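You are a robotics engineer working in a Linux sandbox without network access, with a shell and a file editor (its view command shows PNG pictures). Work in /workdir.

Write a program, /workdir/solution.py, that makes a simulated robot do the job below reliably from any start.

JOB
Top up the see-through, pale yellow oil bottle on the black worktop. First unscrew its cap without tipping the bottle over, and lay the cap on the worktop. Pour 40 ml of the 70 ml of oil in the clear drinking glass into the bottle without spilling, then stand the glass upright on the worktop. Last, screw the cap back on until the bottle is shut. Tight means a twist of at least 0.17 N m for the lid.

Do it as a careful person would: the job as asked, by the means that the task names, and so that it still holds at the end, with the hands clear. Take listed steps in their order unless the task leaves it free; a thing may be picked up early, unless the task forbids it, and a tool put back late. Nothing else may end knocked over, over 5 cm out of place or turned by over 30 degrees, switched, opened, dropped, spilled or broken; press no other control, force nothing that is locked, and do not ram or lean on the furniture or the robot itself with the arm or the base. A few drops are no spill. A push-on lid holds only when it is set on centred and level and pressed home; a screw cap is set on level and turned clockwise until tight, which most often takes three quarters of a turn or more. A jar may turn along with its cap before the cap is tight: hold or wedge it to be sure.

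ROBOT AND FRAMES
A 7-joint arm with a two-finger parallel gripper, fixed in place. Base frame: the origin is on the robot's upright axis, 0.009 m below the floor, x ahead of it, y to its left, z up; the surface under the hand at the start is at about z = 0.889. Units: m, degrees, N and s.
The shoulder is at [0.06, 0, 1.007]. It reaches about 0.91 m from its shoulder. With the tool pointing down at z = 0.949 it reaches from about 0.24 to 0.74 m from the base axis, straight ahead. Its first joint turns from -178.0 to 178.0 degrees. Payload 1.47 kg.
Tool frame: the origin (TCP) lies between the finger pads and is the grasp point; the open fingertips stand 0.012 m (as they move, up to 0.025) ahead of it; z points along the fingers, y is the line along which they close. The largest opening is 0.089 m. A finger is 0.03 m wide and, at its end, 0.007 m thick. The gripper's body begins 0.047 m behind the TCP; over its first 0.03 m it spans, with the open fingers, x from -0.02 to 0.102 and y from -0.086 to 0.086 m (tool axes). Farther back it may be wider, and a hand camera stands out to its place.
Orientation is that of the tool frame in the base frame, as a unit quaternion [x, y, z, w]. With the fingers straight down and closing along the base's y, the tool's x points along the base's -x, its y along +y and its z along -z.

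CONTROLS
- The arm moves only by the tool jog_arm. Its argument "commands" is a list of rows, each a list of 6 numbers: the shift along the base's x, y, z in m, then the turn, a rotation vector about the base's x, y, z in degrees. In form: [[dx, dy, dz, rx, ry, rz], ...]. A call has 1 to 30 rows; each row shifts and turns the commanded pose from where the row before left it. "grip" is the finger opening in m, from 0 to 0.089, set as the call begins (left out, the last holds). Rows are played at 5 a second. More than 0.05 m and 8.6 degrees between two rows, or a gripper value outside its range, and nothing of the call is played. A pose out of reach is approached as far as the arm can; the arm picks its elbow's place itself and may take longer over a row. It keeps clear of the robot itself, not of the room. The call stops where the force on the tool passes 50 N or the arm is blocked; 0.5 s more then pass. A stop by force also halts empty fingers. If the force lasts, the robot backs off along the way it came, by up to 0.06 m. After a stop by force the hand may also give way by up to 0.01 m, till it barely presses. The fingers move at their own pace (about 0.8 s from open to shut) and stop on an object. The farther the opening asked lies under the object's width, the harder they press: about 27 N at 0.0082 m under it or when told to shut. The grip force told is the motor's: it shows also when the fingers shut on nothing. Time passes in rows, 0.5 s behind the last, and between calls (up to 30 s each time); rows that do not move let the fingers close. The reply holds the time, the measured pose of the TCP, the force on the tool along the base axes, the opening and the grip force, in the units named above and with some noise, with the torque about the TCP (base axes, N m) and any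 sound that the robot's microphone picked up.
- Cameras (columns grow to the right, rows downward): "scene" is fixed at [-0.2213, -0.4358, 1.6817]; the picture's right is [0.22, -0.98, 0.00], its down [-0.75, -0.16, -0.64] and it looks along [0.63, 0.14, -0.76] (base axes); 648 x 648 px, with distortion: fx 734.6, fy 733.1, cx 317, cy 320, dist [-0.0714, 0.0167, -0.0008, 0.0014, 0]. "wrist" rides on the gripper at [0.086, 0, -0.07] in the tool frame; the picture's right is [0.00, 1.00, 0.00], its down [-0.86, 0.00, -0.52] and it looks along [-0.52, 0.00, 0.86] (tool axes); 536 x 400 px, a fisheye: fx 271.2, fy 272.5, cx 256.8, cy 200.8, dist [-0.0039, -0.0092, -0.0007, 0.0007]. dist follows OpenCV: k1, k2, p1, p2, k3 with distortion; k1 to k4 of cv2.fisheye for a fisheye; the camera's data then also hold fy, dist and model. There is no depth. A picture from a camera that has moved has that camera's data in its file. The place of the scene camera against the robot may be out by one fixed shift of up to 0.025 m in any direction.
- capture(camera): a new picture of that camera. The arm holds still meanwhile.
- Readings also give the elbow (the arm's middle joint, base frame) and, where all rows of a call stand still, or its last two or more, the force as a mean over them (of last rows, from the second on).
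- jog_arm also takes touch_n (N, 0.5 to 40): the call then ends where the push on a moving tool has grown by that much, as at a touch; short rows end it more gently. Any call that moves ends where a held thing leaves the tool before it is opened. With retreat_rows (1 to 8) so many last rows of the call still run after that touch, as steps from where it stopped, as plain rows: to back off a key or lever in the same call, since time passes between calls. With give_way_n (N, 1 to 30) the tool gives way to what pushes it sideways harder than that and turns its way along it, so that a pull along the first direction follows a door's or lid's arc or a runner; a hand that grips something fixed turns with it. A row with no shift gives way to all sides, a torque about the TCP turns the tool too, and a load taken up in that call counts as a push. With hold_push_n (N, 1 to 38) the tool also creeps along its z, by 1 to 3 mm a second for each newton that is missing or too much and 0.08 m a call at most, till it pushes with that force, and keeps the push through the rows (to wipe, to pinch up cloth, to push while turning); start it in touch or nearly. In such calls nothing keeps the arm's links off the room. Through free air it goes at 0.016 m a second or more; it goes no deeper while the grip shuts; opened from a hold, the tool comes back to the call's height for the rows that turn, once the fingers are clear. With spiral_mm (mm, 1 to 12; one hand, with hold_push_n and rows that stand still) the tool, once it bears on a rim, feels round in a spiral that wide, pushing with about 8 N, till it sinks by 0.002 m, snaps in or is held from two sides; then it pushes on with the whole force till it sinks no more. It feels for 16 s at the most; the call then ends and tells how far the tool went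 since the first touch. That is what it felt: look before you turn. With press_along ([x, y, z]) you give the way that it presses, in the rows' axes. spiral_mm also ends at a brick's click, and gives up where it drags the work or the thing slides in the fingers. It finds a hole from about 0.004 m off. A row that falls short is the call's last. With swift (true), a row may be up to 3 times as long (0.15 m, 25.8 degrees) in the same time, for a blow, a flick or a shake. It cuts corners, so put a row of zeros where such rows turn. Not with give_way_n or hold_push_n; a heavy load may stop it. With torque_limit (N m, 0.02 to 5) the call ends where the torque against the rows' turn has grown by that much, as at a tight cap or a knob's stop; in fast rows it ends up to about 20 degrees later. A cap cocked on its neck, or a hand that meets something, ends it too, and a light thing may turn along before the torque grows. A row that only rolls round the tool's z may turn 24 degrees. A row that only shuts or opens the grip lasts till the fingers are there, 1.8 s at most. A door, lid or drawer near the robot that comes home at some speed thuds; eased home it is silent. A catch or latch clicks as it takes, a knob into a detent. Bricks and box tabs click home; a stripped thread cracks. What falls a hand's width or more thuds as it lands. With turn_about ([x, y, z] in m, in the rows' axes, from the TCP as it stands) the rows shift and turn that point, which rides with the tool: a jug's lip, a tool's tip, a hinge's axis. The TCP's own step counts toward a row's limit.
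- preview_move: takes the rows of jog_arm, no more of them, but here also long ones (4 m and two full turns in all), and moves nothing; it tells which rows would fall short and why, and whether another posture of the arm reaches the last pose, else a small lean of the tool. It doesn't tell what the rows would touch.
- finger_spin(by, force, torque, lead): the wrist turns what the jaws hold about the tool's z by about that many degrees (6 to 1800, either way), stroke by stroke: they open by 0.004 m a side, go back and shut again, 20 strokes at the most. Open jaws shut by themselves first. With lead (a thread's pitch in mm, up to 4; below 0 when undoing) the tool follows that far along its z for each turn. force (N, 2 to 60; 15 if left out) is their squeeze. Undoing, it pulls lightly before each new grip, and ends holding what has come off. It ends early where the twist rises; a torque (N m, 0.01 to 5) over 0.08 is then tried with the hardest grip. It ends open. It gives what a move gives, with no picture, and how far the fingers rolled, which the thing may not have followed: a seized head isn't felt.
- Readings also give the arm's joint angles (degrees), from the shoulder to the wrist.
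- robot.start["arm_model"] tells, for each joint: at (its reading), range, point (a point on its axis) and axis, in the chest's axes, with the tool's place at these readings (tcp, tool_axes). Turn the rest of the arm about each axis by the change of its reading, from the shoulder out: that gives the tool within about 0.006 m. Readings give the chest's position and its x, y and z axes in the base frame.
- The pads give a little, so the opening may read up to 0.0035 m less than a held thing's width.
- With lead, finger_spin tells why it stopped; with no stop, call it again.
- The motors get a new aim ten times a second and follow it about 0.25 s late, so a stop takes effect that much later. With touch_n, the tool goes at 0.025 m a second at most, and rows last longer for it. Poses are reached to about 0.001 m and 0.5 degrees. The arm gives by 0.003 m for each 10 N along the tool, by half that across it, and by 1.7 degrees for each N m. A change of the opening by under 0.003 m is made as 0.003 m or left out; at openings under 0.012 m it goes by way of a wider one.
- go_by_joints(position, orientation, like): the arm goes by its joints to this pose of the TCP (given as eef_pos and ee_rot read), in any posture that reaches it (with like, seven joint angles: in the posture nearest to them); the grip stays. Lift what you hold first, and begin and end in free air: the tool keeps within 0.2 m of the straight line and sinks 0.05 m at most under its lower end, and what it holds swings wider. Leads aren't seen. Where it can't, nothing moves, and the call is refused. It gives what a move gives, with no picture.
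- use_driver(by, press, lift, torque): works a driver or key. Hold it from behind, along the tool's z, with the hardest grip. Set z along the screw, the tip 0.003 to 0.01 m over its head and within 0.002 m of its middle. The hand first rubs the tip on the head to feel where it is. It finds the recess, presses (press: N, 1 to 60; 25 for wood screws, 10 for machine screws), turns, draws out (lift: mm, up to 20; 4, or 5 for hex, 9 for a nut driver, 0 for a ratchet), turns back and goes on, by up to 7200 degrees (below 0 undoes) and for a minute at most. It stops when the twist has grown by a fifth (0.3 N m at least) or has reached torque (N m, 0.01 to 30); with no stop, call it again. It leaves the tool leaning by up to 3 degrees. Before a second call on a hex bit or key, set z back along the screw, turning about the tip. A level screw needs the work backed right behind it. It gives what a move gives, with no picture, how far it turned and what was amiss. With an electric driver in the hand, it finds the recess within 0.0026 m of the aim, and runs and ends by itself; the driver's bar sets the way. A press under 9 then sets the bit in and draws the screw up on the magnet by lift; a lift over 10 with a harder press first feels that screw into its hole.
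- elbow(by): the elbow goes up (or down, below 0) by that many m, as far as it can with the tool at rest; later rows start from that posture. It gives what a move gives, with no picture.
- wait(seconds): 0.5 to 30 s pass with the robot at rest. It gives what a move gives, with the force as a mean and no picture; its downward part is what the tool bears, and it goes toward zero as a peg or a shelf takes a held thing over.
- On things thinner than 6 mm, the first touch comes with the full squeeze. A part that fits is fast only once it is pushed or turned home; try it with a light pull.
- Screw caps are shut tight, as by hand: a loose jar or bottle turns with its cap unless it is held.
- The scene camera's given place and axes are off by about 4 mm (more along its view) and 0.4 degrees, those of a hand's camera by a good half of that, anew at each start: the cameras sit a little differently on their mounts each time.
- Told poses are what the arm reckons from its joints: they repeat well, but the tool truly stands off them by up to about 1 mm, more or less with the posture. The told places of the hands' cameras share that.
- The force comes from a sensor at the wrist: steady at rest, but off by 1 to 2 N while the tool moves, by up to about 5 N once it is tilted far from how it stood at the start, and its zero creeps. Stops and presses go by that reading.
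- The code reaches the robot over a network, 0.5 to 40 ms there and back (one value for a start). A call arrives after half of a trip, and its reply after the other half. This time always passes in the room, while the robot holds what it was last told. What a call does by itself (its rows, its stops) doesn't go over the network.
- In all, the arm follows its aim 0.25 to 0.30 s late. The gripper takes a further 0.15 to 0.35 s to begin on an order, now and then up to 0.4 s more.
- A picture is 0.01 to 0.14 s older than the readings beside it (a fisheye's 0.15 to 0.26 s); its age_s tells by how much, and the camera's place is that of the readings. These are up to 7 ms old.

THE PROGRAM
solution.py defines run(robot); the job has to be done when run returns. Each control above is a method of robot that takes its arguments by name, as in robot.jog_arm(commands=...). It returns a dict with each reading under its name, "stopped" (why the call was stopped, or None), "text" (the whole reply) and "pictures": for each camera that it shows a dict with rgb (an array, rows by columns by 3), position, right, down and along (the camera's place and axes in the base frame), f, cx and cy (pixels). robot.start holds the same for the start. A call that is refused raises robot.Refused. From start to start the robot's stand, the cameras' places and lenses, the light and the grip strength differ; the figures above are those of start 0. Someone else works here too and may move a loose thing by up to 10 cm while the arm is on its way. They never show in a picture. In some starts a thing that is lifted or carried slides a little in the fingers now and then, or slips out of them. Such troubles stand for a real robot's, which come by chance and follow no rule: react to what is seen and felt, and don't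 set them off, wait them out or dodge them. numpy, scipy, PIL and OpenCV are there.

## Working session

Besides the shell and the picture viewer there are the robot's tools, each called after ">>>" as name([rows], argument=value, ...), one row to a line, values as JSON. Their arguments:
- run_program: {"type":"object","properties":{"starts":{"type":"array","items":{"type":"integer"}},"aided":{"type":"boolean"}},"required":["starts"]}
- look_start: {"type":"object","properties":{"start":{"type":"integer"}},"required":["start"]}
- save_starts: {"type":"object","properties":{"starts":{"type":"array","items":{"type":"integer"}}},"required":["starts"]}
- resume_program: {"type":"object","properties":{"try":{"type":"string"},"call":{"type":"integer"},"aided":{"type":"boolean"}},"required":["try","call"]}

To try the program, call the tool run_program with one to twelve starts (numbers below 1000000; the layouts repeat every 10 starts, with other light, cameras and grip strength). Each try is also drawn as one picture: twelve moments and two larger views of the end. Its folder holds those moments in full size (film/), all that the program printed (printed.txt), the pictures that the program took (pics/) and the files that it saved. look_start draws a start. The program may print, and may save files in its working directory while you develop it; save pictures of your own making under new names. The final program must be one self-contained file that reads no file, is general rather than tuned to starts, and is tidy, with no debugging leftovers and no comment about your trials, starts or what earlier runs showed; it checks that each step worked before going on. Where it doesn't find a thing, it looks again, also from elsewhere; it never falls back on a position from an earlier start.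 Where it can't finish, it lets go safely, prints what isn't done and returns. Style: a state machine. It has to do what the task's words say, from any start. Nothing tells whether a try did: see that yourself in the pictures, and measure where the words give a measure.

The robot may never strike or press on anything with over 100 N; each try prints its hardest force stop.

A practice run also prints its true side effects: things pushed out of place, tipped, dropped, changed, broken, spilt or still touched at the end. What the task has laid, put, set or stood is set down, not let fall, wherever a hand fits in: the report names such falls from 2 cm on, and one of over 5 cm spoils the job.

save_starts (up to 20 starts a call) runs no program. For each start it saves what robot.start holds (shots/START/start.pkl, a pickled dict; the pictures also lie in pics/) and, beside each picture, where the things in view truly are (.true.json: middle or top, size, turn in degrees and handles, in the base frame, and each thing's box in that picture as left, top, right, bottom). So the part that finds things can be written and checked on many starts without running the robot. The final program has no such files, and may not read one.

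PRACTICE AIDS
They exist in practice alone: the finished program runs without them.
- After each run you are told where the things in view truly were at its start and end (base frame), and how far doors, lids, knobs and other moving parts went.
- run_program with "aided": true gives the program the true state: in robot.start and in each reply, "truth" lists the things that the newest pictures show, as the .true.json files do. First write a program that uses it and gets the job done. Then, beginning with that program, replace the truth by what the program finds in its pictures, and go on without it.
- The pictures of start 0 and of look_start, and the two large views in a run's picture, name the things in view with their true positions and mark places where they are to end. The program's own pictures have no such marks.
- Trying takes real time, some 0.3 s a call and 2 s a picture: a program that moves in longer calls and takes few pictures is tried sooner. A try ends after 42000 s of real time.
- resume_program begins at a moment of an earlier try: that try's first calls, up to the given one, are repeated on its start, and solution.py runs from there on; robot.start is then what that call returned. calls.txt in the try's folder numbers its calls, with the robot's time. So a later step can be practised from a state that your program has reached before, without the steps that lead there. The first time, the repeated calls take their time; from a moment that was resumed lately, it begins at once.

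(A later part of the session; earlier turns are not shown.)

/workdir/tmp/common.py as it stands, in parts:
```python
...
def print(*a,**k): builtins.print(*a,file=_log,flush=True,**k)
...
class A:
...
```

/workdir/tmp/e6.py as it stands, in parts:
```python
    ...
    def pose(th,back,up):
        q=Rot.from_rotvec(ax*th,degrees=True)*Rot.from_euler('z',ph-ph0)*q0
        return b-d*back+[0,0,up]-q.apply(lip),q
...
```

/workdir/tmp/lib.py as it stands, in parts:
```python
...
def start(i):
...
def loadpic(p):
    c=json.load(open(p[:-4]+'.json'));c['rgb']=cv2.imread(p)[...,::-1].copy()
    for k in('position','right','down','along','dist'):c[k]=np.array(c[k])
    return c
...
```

View /workdir/tmp/a.png

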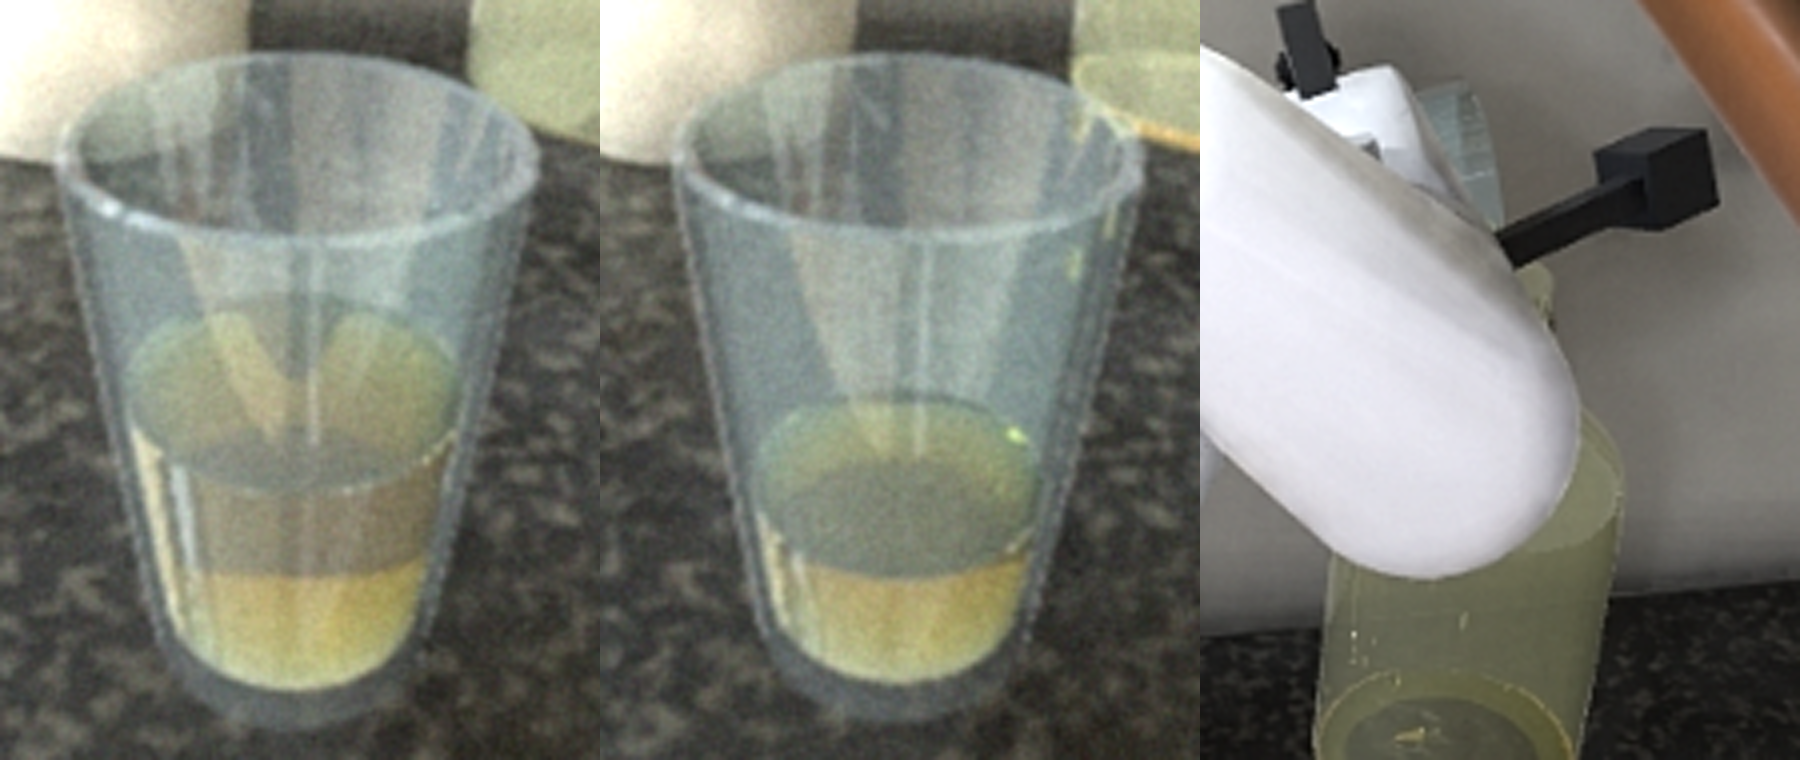

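```bash
cd /workdir; mkdir -p src; cat > src/10_view.py <<'E'
# --------------------------------------------------------------------------
# Pictures
# --------------------------------------------------------------------------
class View:
    """A picture with its lens and its camera's place in some frame."""

    def __init__(self, picture):
        self.rgb = np.asarray(picture["rgb"], np.float32)
        self.focal = np.array([picture["f"], picture.get("fy", picture["f"])])
        self.middle = np.array([picture["cx"], picture["cy"]])
        self.dist = np.r_[picture.get("dist", []), np.zeros(5)][:5]
        self.fisheye = picture.get("model") == "fisheye"
        axes = np.c_[picture["right"], picture["down"], picture["along"]]
        self.told = Pose(picture["position"], Rotation.from_matrix(axes).as_matrix())
        self.pose = self.told
        self.shade = np.log(cv2.GaussianBlur(self.rgb, (0, 0), 0.8) + 12.0)

    def place(self, room, mount=None):
        """Express the camera in the room frame, corrected for its mount."""
        self.pose = room.inv() @ self.told @ (mount or Pose())
        return self

    def project(self, points):
        x, y, z = np.moveaxis((np.asarray(points) - self.pose.p) @ self.pose.r, -1, 0)
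        k = self.dist
        if self.fisheye:
            r = np.hypot(x, y) + 1e-12
            t = np.minimum(np.arctan2(r, z), 1.5)
            s = t * np.polyval([k[3], k[2], k[1], k[0], 1], t * t) / r
            flat = np.stack([x * s, y * s], -1)
        else:
            z = np.maximum(z, 1e-3)
            x, y = np.clip(x / z, -1.5, 1.5), np.clip(y / z, -1.5, 1.5)
            r2 = x * x + y * y
            s = np.polyval([k[4], k[1], k[0], 1], r2)
            flat = np.stack([x * s + 2 * k[2] * x * y + k[3] * (r2 + 2 * x * x),
                             y * s + 2 * k[3] * x * y + k[2] * (r2 + 2 * y * y)], -1)
        return flat * self.focal + self.middle

    def on_level(self, pixels, height):
        """Where the rays of these pixels meet the level plane at a height."""
        flat = ((np.asarray(pixels, float) - self.middle) / self.focal).reshape(-1, 1, 2)
        if self.fisheye:
            flat = cv2.fisheye.undistortPoints(flat, np.eye(3), self.dist[:4])
        else:
            flat = cv2.undistortPoints(flat, np.eye(3), self.dist)
        rays = np.c_[flat[:, 0], np.ones(len(flat))] @ self.pose.r.T
        return self.pose.p + rays * ((height - self.pose.p[2]) / rays[:, 2:])

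    def shows(self, pixels):
        rows, cols = self.rgb.shape[:2]
        inside = np.all((pixels > 2) & (pixels < [cols - 3, rows - 3]), -1)
        return inside & (norm((pixels - self.middle) / self.focal) < 1.0)


def sample(image, pixels):
    """Bilinear values of an image at an array of pixel positions."""
    flat = np.asarray(pixels, np.float32).reshape(-1, 2)
    count = len(flat)
    grid = np.resize(flat, (count // 1024 + 1, 1024, 2))
    values = cv2.remap(image, grid, None, cv2.INTER_LINEAR, borderMode=cv2.BORDER_REPLICATE)
    values = values.reshape((-1,) + image.shape[2:])[:count]
    return values.reshape(np.shape(pixels)[:-1] + image.shape[2:])


def level_grid(low, high, step):
    x, y = np.meshgrid(np.arange(low[0], high[0], step), np.arange(low[1], high[1], step))
    return np.stack([x, y, np.zeros_like(x)], -1)


def peak_offset(left, top, right):
    """Sub-sample place of a peak, from the parabola through three samples."""
    return np.clip(0.5 * (right - left) / np.maximum(2 * top - left - right, 1e-9), -1, 1)


def speckle_pairs(views, reach):
    """Pixels that show the same speckles of the worktop in two views."""
    step, half = 0.0015, 16
    grid = level_grid(WORKTOP[0], WORKTOP[1], step)
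    flats = []
    for view in views:
        pixels = view.project(grid)
        flat = sample(view.shade.mean(2), pixels)
        flat = cv2.GaussianBlur(flat, (0, 0), 1.0) - cv2.GaussianBlur(flat, (0, 0), 4.0)
        rays = unit(view.pose.p - grid)
        flats.append((np.clip(flat, -0.15, 0.15), view.shows(pixels) & (rays[..., 2] > 0.45)))
    pairs = []
    rim = half + reach
    for i, j in itertools.combinations(range(len(views)), 2):
        (first, first_ok), (second, second_ok) = flats[i], flats[j]
        here, there = [], []
        for row, col in itertools.product(*(range(rim, n - rim, 20) for n in first.shape)):
            wide = np.s_[row - rim:row + rim + 1, col - rim:col + rim + 1]
            if not (first_ok[wide].all() and second_ok[wide].all()):
                continue
            patch = first[row - half:row + half + 1, col - half:col + half + 1]
            fit = cv2.matchTemplate(second[wide], patch, cv2.TM_CCOEFF_NORMED)
            _, best, _, (x, y) = cv2.minMaxLoc(fit)
            if best > 0.7 and 0 < min(x, y) and max(x, y) < 2 * reach:
                here.append(grid[row, col])
                there.append(grid[row, col] + step * np.array(
                    [x - reach + peak_offset(*fit[y, x - 1:x + 2]),
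                     y - reach + peak_offset(*fit[y - 1:y + 2, x]), 0]))
        if here:
            pairs.append((i, j, views[i].project(here), views[j].project(there)))
    return pairs


def calibrate(views, room):
    """The worktop's height and the hand camera's mount that make the views agree."""
    def unpack(x):
        return room @ Pose([0, 0, x[6]]), Pose(x[:3], turn(x[3:6]))

    def misfit(x, pairs):
        for view in views:
            view.place(*unpack(x))
        gaps = [(views[i].on_level(a, 0) - views[j].on_level(b, 0))[:, :2].ravel()
                for i, j, a, b in pairs]
        return np.r_[np.concatenate(gaps) / 0.0005, x / scale]

    scale = np.array([0.002] * 3 + [0.3] * 3 + [0.02])
    x = np.zeros(7)
    for reach in (14, 4, 3):
        for view in views:
            view.place(*unpack(x))
        pairs = speckle_pairs(views, reach)
        if sum(len(pair[2]) for pair in pairs) < 60:
            return None
        x = least_squares(misfit, x, args=(pairs,), loss="soft_l1", x_scale=scale).x
    return unpack(x)


E
cat > src/00_head.py <<'E'
import itertools

import cv2
import numpy as np
from scipy.optimize import least_squares
from scipy.spatial.transform import Rotation
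WORKTOP=((-.32,-.35),(.2,.08))
E
cat > src/05_geom.py <<'E'
# --------------------------------------------------------------------------
# Geometry
# --------------------------------------------------------------------------
UP = np.array([0.0, 0.0, 1.0])


def norm(v):
    return np.linalg.norm(v, axis=-1)


def unit(v):
    return v / (np.linalg.norm(v, axis=-1, keepdims=True) + 1e-12)


def turn(rotvec):
    return Rotation.from_rotvec(rotvec, degrees=True).as_matrix()


def ahead(heading):
    """The level unit vector of a heading in degrees."""
    a = np.radians(heading)
    return np.stack([np.cos(a), np.sin(a), np.zeros_like(a)], -1)


def heading_of(v):
    return float(np.degrees(np.arctan2(v[1], v[0])))


class Pose:
    def __init__(self, p=(0, 0, 0), r=None):
        self.p = np.array(p, float)
        self.r = np.eye(3) if r is None else np.array(r, float)

    def __matmul__(self, other):
        return Pose(self.apply(other.p), self.r @ other.r)

    def apply(self, points):
        return np.asarray(points) @ self.r.T + self.p

    def inv(self):
        return Pose(-self.p @ self.r, self.r.T)

    def shifted(self, by):
        return Pose(self.p + by, self.r)

    def stepped(self, row):
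        return Pose(self.p + row[:3], turn(row[3:]) @ self.r)

    def step_to(self, other):
        spin = Rotation.from_matrix(other.r @ self.r.T).as_rotvec(degrees=True)
        return np.r_[other.p - self.p, spin]

    @property
    def tilt(self):
        return float(np.degrees(np.arccos(np.clip(self.r[2, 2], -1, 1))))


def side_hand(position, heading, pitch):
    """The tool pointing along a heading, pitched down, its camera on top."""
    c, s = np.cos(np.radians(pitch)), np.sin(np.radians(pitch))
    z, x = c * ahead(heading) - s * UP, s * ahead(heading) + c * UP
    return Pose(position, np.c_[x, np.cross(z, x), z])


E
cat src/*.py > tmp/core.py; cd tmp; cat > m6.py <<'E'
from core import *
import lib,time
np.set_printoptions(precision=4,suppress=True)
d,T,o,R=lib.start(1);room=Pose(o+[0,0,.008],R.T)
V={i:View(lib.loadpic(f'/workdir/runs/004_start1/pics/{i:03d}_wrist.png')) for i in(0,5,7,12,15,17,19,22,27,30,33)}
for S in([0,5,7,17],[5,7,15,27],[0,5,7,15,17,22,27,30,33]):
    t=time.time();rm,m=calibrate([V[i] for i in S],room);print(rm.p-o,m.p,Pose().step_to(m)[3:],time.time()-t)
for i in(99,101,103,140,217,219,221,143,147,150):V[i]=View(lib.loadpic(f'/workdir/runs/011_start1/pics/{i:03d}_wrist.png'))
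import glob
for k,f in enumerate(sorted(glob.glob('/workdir/runs/010_start1/pics/*wrist.png'))[-2:]):V[300+k]=View(lib.loadpic(f))
for v in V.values():v.place(rm,m)
def draw(v,c,rings,size=450,g=1.6):
    P=[v.project(np.array([c[0],c[1],z])+r*ahead(np.arange(0,360,10.))) for r,z in rings];A=np.vstack(P)
    mid=(A.max(0)+A.min(0))/2;s=size/((A.max(0)-A.min(0)).max()+20)
    x,y=np.meshgrid(np.arange(size),np.arange(size));im=np.clip(g*cv2.remap(v.rgb,((x-size/2)/s+mid[0]).astype('f'),((y-size/2)/s+mid[1]).astype('f'),cv2.INTER_CUBIC),0,255).astype(np.uint8)
    for k,p in enumerate(P):
        for q in (p-mid)*s+size/2: cv2.circle(im,tuple(np.round(q).astype(int)),1,[(255,0,0),(0,255,255),(255,0,255),(0,0,255)][k%4],-1)
    return im
if __name__=='__main__':
    g=(-.1605,-.2247)
    G=lambda h:[(.0295,.09),(.0265,.09),(.0205+.006*(h-.006)/.084,h),(.0205,.006),(.0225,0)]
    B=[(.017,.222),(.017,.206),(.0165,.203),(.0135,.19),(.0495,.145),(.0495,.005)]
    B2=[(.014,.218),(.0165,.204),(.0135,.19)]
    L=[draw(V[99],g,G(.047)),draw(V[103],g,G(.047)),draw(V[30],g,G(.047),g=2.5),draw(V[217],g,G(.028)),draw(V[12],(0,0),B,g=1.3),draw(V[17],(0,0),B[:4],g=1.3),draw(V[22],(0,0),B[:4],g=1.3),draw(V[301],(-.002,0),B2,g=1.3)]
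    cv2.imwrite('a.png',np.vstack([np.hstack(L[:4]),np.hstack(L[4:])])[...,::-1])
E
python3 m6.py
```

```text
[0.   0.   0.01] [-0.0059  0.0007 -0.001 ] [-0.5127  0.1355 -0.685 ] 0.888404130935669
[ 0.      0.     -0.0016] [-0.0003  0.0011 -0.0035] [-0.395  -0.2915 -0.3964] 0.8409698009490967
[0.     0.     0.0008] [ 0.0005 -0.0002 -0.0011] [-0.4097 -0.5472 -0.2299] 3.9530928134918213
```

View /workdir/tmp/a.png

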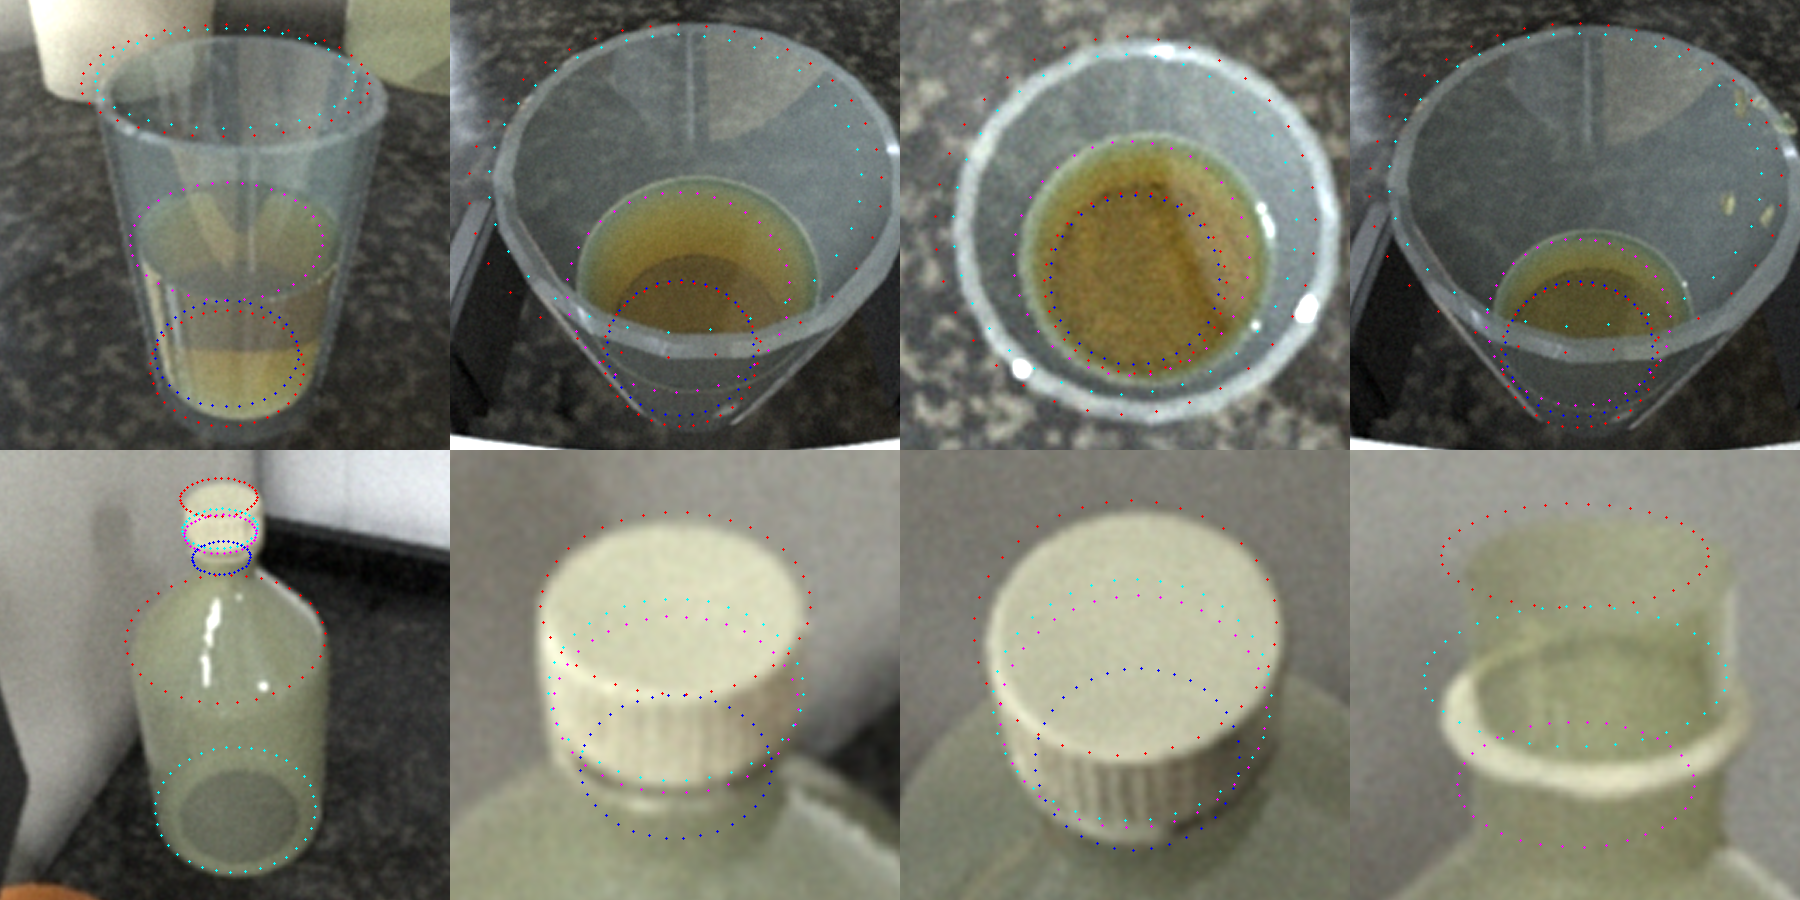

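```bash
cd /workdir
cat > src/00_head.py <<'E'
"""Top up the oil bottle: uncap it, pour 40 ml from the glass, cap it again.

A wall cabinet hangs over the bottle, so the hand works from the side. While
it turns the cap it presses down, and the worktop's friction holds the bottle.
The oil is measured by its level in the glass.

Places are in the room frame: the origin is the worktop's front corner beside
the fridge, x runs to the back wall, y into the fridge and z up. Units are m,
degrees, N and ml.
"""
import itertools

import cv2
import numpy as np
from scipy.optimize import least_squares
from scipy.spatial.transform import Rotation

# The furniture, as boxes (low corner, high corner).
WORKTOP = ((0.01, -0.44), (0.55, -0.01))
WORKTOP_HEIGHT_GUESS = 0.88
FURNITURE = np.array([
    [(0.0, -2.0, -1.0), (1.0, 0.0, 0.0)],  # base units
    [(-0.06, 0.0, -1.0), (1.0, 0.7, 1.0)],  # fridge
    [(0.265, -2.0, 0.42), (1.0, 0.0, 1.5)],  # wall cabinet
    [(0.23, -2.0, 0.48), (1.0, -0.3, 0.52)],  # its handles
    [(0.57, -2.0, 0.0), (1.0, 0.0, 1.5)],  # back wall
    [(0.33, -1.0, 0.0), (1.0, -0.68, 0.36)],  # tap
])

MARGIN = 0.012


class Setback(Exception):
    """A step did not work out; its state may be tried again."""


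E
cat > src/20_room.py <<'E'
def find_room(views, height, headings):
    """The dark worktop's corner between the bright floor and the fridge's side."""
    step, depth, width, band = 0.005, 100, 86, 8
    kernel = np.zeros((width + band, band + depth), np.float32)
    kernel[:width, band:] += 1 / (depth * width)
    kernel[:width, band:2 * band] += 1 / (band * width)
    kernel[:width, :band] -= 1 / (band * width)
    kernel[width - band:width, band:] += 1 / (band * depth)
    kernel[width:, band:] -= 1 / (band * depth)

    floor = level_grid((-1.2, -1.2), (1.2, 1.2), step) + height * UP
    dark, weight = 0.0, 0.3
    for view in views:
        pixels = view.place(Pose()).project(floor)
        grey = cv2.GaussianBlur(view.shade.mean(2), (0, 0), 1.5)
        values, seen = sample(grey, pixels), view.shows(pixels)
        limit = np.percentile(values[seen], 12) + 0.45
        share = seen * (1.0 if view.fisheye else 0.4)
        dark, weight = dark + share * np.tanh((limit - values) / 0.2), weight + share
    dark = (dark / weight).astype(np.float32)

    grid = level_grid((0.05, -0.6), (1.1, 0.7), step)
    best, room = 1.5, None
    for heading in headings:
        turned = grid @ turn(heading * UP).T
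        fit = cv2.matchTemplate(sample(dark, (turned[..., :2] + 1.2) / step), kernel, cv2.TM_CCORR)
        _, score, _, (col, row) = cv2.minMaxLoc(fit)
        if score > best:
            corner = turned[row + width - 1:row + width + 1, col + band - 1:col + band + 1]
            best, room = score, Pose(corner.mean((0, 1)) + height * UP, turn(heading * UP))
    return room


E
cat > src/40_arm.py <<'E'
# --------------------------------------------------------------------------
# The arm
# --------------------------------------------------------------------------
def fingertip(opening):
    """How far the fingertips stand ahead of the TCP."""
    return 0.025 - 0.013 * max(0.0, (opening - 0.015) / 0.074) ** 2.3


def hand_boxes(opening):
    """Corners of the boxes that hold what the hand camera sees of the hand."""
    half = opening / 2
    boxes = [((-0.025, 0.027), (-0.054, 0.054), (-0.07, -0.044))]
    for side in (-1, 1):
        boxes += [((-0.016, 0.016), (side * (half - 0.001), side * (half + 0.014)),
                   (-0.03, fingertip(opening) + 0.002)),
                  ((-0.012, 0.014), (side * (half - 0.008), side * (0.065 + half / 2)),
                   (-0.06, fingertip(opening) - 0.042))]
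    return [np.array(list(itertools.product(*box))) for box in boxes]


def hand_balls(opening):
    """Balls (x, y, z, radius) around the hand behind its finger pads."""
    balls = [(0.094, 0, -0.083, 0.023), (0.06, 0, -0.11, 0.012), (-0.036, 0, -0.101, 0.026)]
    balls += [(0, 0, z, 0.043) for z in (-0.16, -0.2, -0.25)]
    for side in (-1, 1):
        balls += [(0, side * (0.053 + opening / 4), -0.053, 0.012),
                  (0, side * (0.006 + opening / 2), -0.025, 0.014),
                  (0, side * 0.026, -0.072, 0.028), (0, side * 0.02, -0.125, 0.037)]
    return np.array(balls)


def pad_balls(opening):
    return np.array([(x, side * (opening / 2 + 0.005), fingertip(opening) - z, 0.008)
                     for x in (-0.009, 0.009) for side in (-1, 1) for z in (0.006, 0.025)])


def gap(balls, cylinders):
    """The least distance from balls to the furniture and to upright cylinders."""
    p, radius = balls[:, None, :3], balls[:, 3:]
    beyond = np.maximum(FURNITURE[:, 0] - p, p - FURNITURE[:, 1])
    parts = [beyond]
    if len(cylinders):
        c = np.asarray(cylinders)
        parts.append(np.stack([norm(p[..., :2] - c[:, :2]) - c[:, 2], p[..., 2] - c[:, 3]], -1))
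    return min((norm(np.maximum(d, 0)) + np.minimum(d.max(-1), 0) - radius).min() for d in parts)


def split(start, goal, stride, swing):
    """The rows of a straight move."""
    step = start.step_to(goal)
    count = int(max(norm(step[:3]) / stride, norm(step[3:]) / swing)) + 1
    return [step / count] * count


class Arm:
    """The robot's controls in the room frame, with a model to keep it off the room."""

    def __init__(self, robot):
        self.robot = robot
        self.reply = robot.start
        self.model = {key: np.array(value) for key, value in robot.start["arm_model"].items()}
        self.chest = Pose(robot.start["chest position"])
        self.room = Pose()
        self.mount = Pose()
        self.commanded = self.pose
        self.load = np.zeros((0, 4))

    # Readings

    @property
    def pose(self):
        rotation = Rotation.from_quat(self.reply["ee_rot"]).as_matrix()
        return self.room.inv() @ Pose(self.reply["eef_pos"], rotation)

    @property
    def aim(self):
        return self.room.inv() @ self.commanded

    @property
    def joints(self):
        return np.array(self.reply["joint angles"], float)

    @property
    def opening(self):
        return self.reply["opening"]

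    def rest(self, seconds):
        """Stand still; gives the mean upward force on the tool."""
        self.reply = self.robot.wait(seconds=seconds)
        return self.reply.get("mean force", self.reply["ft_force"])[2]

    def view(self, picture):
        """A hand camera picture in the room frame, with the hand masked out."""
        view = View(picture).place(self.room, self.mount)
        for corners in hand_boxes(self.opening):
            view.hide(self.pose.apply(corners))
        return view

    def look(self):
        self.rest(0.6)
        return self.view(self.robot.capture(camera="wrist")["pictures"]["wrist"])

    # Model

    def links(self, joints):
        """A point and the axis of each joint, and the tool's pose."""
        frame, points, axes = self.room.inv() @ self.chest, [], []
        spins = turn(unit(self.model["axis"]) * (joints - self.model["at"])[:, None])
        for point, axis, spin in zip(self.model["point"], self.model["axis"], spins):
            points.append(frame.apply(point))
            axes.append(frame.r @ axis)
            frame = frame @ Pose(point - spin @ point, spin)
        tool = frame @ Pose(self.model["tcp"], self.model["tool_axes"].T)
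        return np.array(points), np.array(axes), tool

    def solve(self, joints, goal, raise_elbow=0.02):
        """Joint angles near the given ones that reach a pose, or None."""
        low, high = self.model["range"].T
        weights = np.array([1, 1, 1, 0.3, 0.3, 0.3])
        for attempt in range(40):
            points, axes, tool = self.links(joints)
            error = tool.step_to(goal)
            error = weights * np.r_[error[:3], np.radians(error[3:])]
            if norm(error) < 0.001:
                return joints
            jacobian = weights[:, None] * np.c_[np.cross(axes, tool.p - points), axes].T
            pull = -np.eye(7)[2] * np.radians(joints[2]) * raise_elbow * (attempt < 15)
            change = pull + jacobian.T @ np.linalg.solve(
                jacobian @ jacobian.T + 2e-4 * np.eye(6), error - jacobian @ pull)
            change /= max(1.0, np.abs(change).max() / 0.3)
            joints = np.clip(joints + np.degrees(change), low + 3, high - 3)
        return None

    def clearance(self, joints, cylinders, pads=True):
        points, axes, tool = self.links(joints)
        elbow, wrist = points[3], points[4]
        balls = [(*(wrist - back * axes[4] + aside * axes[5]), radius)
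                 for back, aside, radius in ((0, 0.02, 0.045), (0, -0.02, 0.045),
                                             (0, -0.055, 0.045), (0.06, -0.07, 0.03),
                                             (0.12, -0.04, 0.03), (0.17, 0, 0.05),
                                             (0.23, 0, 0.05), (0.29, 0, 0.055))]
        balls += [(*(wrist - 0.27 * axes[4] - 0.08 * axes[3]), 0.05)]
        balls += [(*(elbow + aside * axes[3]), 0.06) for aside in (-0.07, 0.0, 0.03)]
        carried = [hand_balls(self.opening)] + pads * [pad_balls(self.opening), self.load]
        carried = np.vstack(carried)
        return gap(np.r_[balls, np.c_[tool.apply(carried[:, :3]), carried[:, 3]]], cylinders)

    def foresee(self, poses, cylinders, joints=None, pads=True):
        """The least clearance along straight moves through poses, and the last posture."""
        joints = self.joints if joints is None else joints
        at, least = self.links(joints)[2], np.inf
        for goal in poses:
            for row in split(at, goal, 0.02, 8):
                at = at.stepped(row)
                joints = self.solve(joints, at)
                if joints is None:
                    return -1.0, None
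                least = min(least, self.clearance(joints, cylinders, pads))
        return least, joints

    def posture(self, goal):
        """The working posture for a pose: elbow up, the wrist bent toward the fridge."""
        wrist = (self.room @ goal).apply([0, 0, -0.25]) - self.model["point"][0]
        seed = np.array([heading_of(wrist), -10, 0, 115, 70, 70, -100], float)
        return self.solve(seed, goal, raise_elbow=0.3)

    # Moves

    def jog(self, rows, **options):
        """Play rows; gives the reason if they were stopped."""
        rows = np.reshape(rows, (-1, 2, 3)) @ self.room.r.T
        rows = rows.reshape(-1, 6)
        for first in range(0, len(rows), 30):
            part = rows[first:first + 30]
            self.reply = self.robot.jog_arm(commands=part.tolist(), **options)
            if self.reply["stopped"]:
                self.commanded = self.room @ self.pose
                return self.reply["stopped"]
            for row in part:
                self.commanded = self.commanded.stepped(row)
        return None

    def grip(self, opening):
        self.jog(np.zeros(6), grip=opening)
        for _ in range(4):
            before = self.opening
            self.rest(0.5)
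            if abs(self.opening - before) < 0.0005:
                break
        return self.opening

    def move(self, *poses, stride=0.03, swing=7.0):
        rows = []
        for start, goal in zip((self.aim,) + poses, poses):
            rows += split(start, goal, stride, swing)
        stopped = self.jog(rows)
        miss = self.pose.step_to(poses[-1])
        if stopped or norm(miss[:3]) > 0.005 or norm(miss[3:]) > 3:
            self.commanded = self.room @ self.pose
            raise Setback(stopped or "the arm fell short of its aim")

    def route(self, goal, cylinders):
        """Poses that lead to a goal clear of the room, or None."""
        start = self.aim
        need = min(MARGIN, self.clearance(self.joints, cylinders) - 0.003)
        routes = [[goal]]
        for height in (0.17, 0.23, 0.30):
            up, down = (pose.shifted(max(0.0, height - pose.p[2]) * UP) for pose in (start, goal))
            routes += [[down, goal], [up, goal], [up, down, goal]]
            for place in ((0.25, -0.24), (0.17, -0.32), (0.10, -0.20)):
                out, back = Pose((*place, up.p[2]), start.r), Pose((*place, down.p[2]), goal.r)
                routes += [[up, back, down, goal], [up, out, back, down, goal]]

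        def length(route):
            return sum(norm(b.p - a.p) for a, b in zip([start] + route, route))

        for route in sorted(routes, key=length):
            if self.foresee(route, cylinders)[0] >= need:
                return route
        return None

    def travel(self, goal, cylinders, **pace):
        route = self.route(goal, cylinders)
        if route is None:
            raise Setback("there is no clear way for the arm")
        self.move(*route, **pace)

    def take_posture(self, goal, cylinders):
        """Go to a pose by the joints, into the working posture, if that way is clear."""
        like = self.posture(goal)
        if like is None or min(self.clearance(joints, cylinders) for joints
                               in np.linspace(self.joints, like, 25)) < 2 * MARGIN:
            return False
        target = self.room @ goal
        try:
            self.reply = self.robot.go_by_joints(
                position=target.p.tolist(), like=like.tolist(),
                orientation=Rotation.from_matrix(target.r).as_quat().tolist())
        except self.robot.Refused:
            return False
        self.commanded = self.room @ self.pose if self.reply["stopped"] else target
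        return not self.reply["stopped"]


E
python3 - <<'E'
p='/workdir/src/10_view.py';s=open(p).read()
s=s.replace('''    def shows(self, pixels):
        rows, cols = self.rgb.shape[:2]
        inside = np.all((pixels > 2) & (pixels < [cols - 3, rows - 3]), -1)
        return inside & (norm((pixels - self.middle) / self.focal) < 1.0)
''','''    def hide(self, points):
        """Mask out the part of the picture that these points span."""
        hull = cv2.convexHull(np.round(self.project(points)).astype(np.int32))
        cv2.fillConvexPoly(self.free, hull, 0.0)

    def shows(self, pixels):
        return sample(self.free, pixels) > 0.9
''').replace('''+ 12.0)
''','''+ 12.0)
        rows, cols = np.indices(self.rgb.shape[:2])
        lit = norm((np.dstack([cols, rows]) - self.middle) / self.focal) < 1.0
        self.free = np.pad(lit[3:-3, 3:-3], 3).astype(np.float32)
''')
open(p,'w').write(s)
E
cat src/*.py > tmp/core.py; cd tmp; cat > m7.py <<'E'
from core import *
import lib,time
np.set_printoptions(precision=3,suppress=True,linewidth=200)
class Rb: pass
for i in range(40):
    d,T,o,R=lib.start(i);true=Pose(o,R.T)@Pose([-.333,.092,0]);rb=Rb();rb.start=d;arm=Arm(rb);t=time.time()
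    room=find_room([arm.view(d['pictures']['wrist']),View(d['pictures']['scene'])],.88,np.arange(-100,100,1.5))
    e=Pose().step_to(true.inv()@room);arm.room=room
    hub=Pose([.04,-.30,.41],arm.pose.r);c,j=arm.foresee([hub],[]);g=side_hand([.09,-.3,.36],40,65);l=arm.posture(g)
    print(i,e[[0,1,5]],round(arm.clearance(arm.joints,[]),3),round(c,3),round(min(arm.clearance(q,[]) for q in np.linspace(j,l,25)),3),l.round() if i<10 else '')
E
python3 m7.py
```

```text
0 [ 0.007  0.01  -0.747] 0.147 0.121 0.059 [-83. -20.   4.  97.  24.  92. -64.]
1 [-0.011 -0.129  3.613] -0.034 -0.036 0.005 [-50. -18.   1.  94.  26. 103. -84.]
2 [ 0.008  0.019 -0.779] 0.106 0.108 0.084 [ 31. -35.   7. 110.  22.  88. -46.]
3 [ 0.009  0.016 -1.396] 0.083 0.099 0.057 [-67. -23.   5. 101.  23.  89. -56.]
4 [-0.003  0.003  0.972] 0.066 0.085 0.084 [ 12. -33.   4. 108.  25.  94. -60.]
5 [ 0.011 -0.116  0.337] 0.202 0.128 0.084 [ 15. -24.   3. 100.  25.  96. -70.]
6 [-0.002 -0.067  1.806] -0.085 -0.088 0.084 [ 24. -22.   5.  99.  24.  90. -59.]
7 [-0.012 -0.126  2.837] 0.17 0.134 0.084 [  3. -20.   2.  96.  26.  99. -77.]
8 [ 0.001  0.005 -0.131] 0.0 0.02 0.084 [-30. -40.   2. 111.  26. 100. -66.]
9 [0.004 0.002 0.721] 0.015 0.035 0.084 [ 20. -31.   4. 106.  24.  93. -60.]
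10 [-0.004 -0.128  3.753] 0.107 0.109 0.057 
11 [ 0.006  0.019 -0.887] 0.178 0.129 0.057 
12 [0.001 0.002 0.517] 0.084 0.101 0.084 
13 [-0.012 -0.132  3.104] 0.102 0.114 0.057 
14 [-0.004 -0.114  2.472] 0.198 0.137 0.084 
15 [ 0.006 -0.111  0.337] 0.084 0.101 0.084 
16 [ 0.005 -0.122  1.806] 0.096 0.11 0.084 
17 [ 0.009  0.014 -0.163] 0.091 0.106 0.084 
18 [ 0.011  0.02  -0.131] 0.088 0.106 0.084 
19 [-0.002 -0.116  2.221] 0.163 0.132 0.084 
20 [0.    0.009 0.753] 0.105 0.12 0.084 
21 [-0.003 -0.121  2.113] 0.103 0.11 0.057 
22 [ 0.002 -0.118  0.503] 0.023 0.042 0.084 
23 [ 0.007 -0.12   1.604] 0.195 0.131 0.056 
24 [0.002 0.013 0.972] 0.198 0.136 0.084 
25 [0.005 0.004 0.337] 0.036 0.055 0.084 
26 [-0.    -0.117  1.806] 0.247 0.13 0.084 
27 [ 0.001 -0.123  1.337] 0.087 0.104 0.084 
28 [ 0.013  0.013 -1.631] 0.053 0.035 0.035 
29 [-0.001  0.012  0.721] 0.054 0.073 0.084 
30 [ 0.007 -0.111  0.753] 0.146 0.137 0.084 
31 [ 0.01   0.009 -0.887] -0.018 -0.009 0.084 
32 [ 0.008  0.019 -0.779] 0.158 0.136 0.084 
33 [ 0.001 -0.11   1.604] 0.196 0.131 0.056 
34 [ 0.012 -0.124 -0.646] -0.058 -0.038 0.084 
35 [ 0.002 -0.124  1.837] 0.168 0.127 0.084 
36 [0.003 0.009 0.306] 0.072 0.08 0.084 
37 [ 0.004  0.009 -0.163] 0.037 0.054 0.084 
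38 [ 0.022  0.013 -1.608] 0.074 0.086 0.084 
39 [-0.002 -0.121  2.221] 0.209 0.132 0.084 
```

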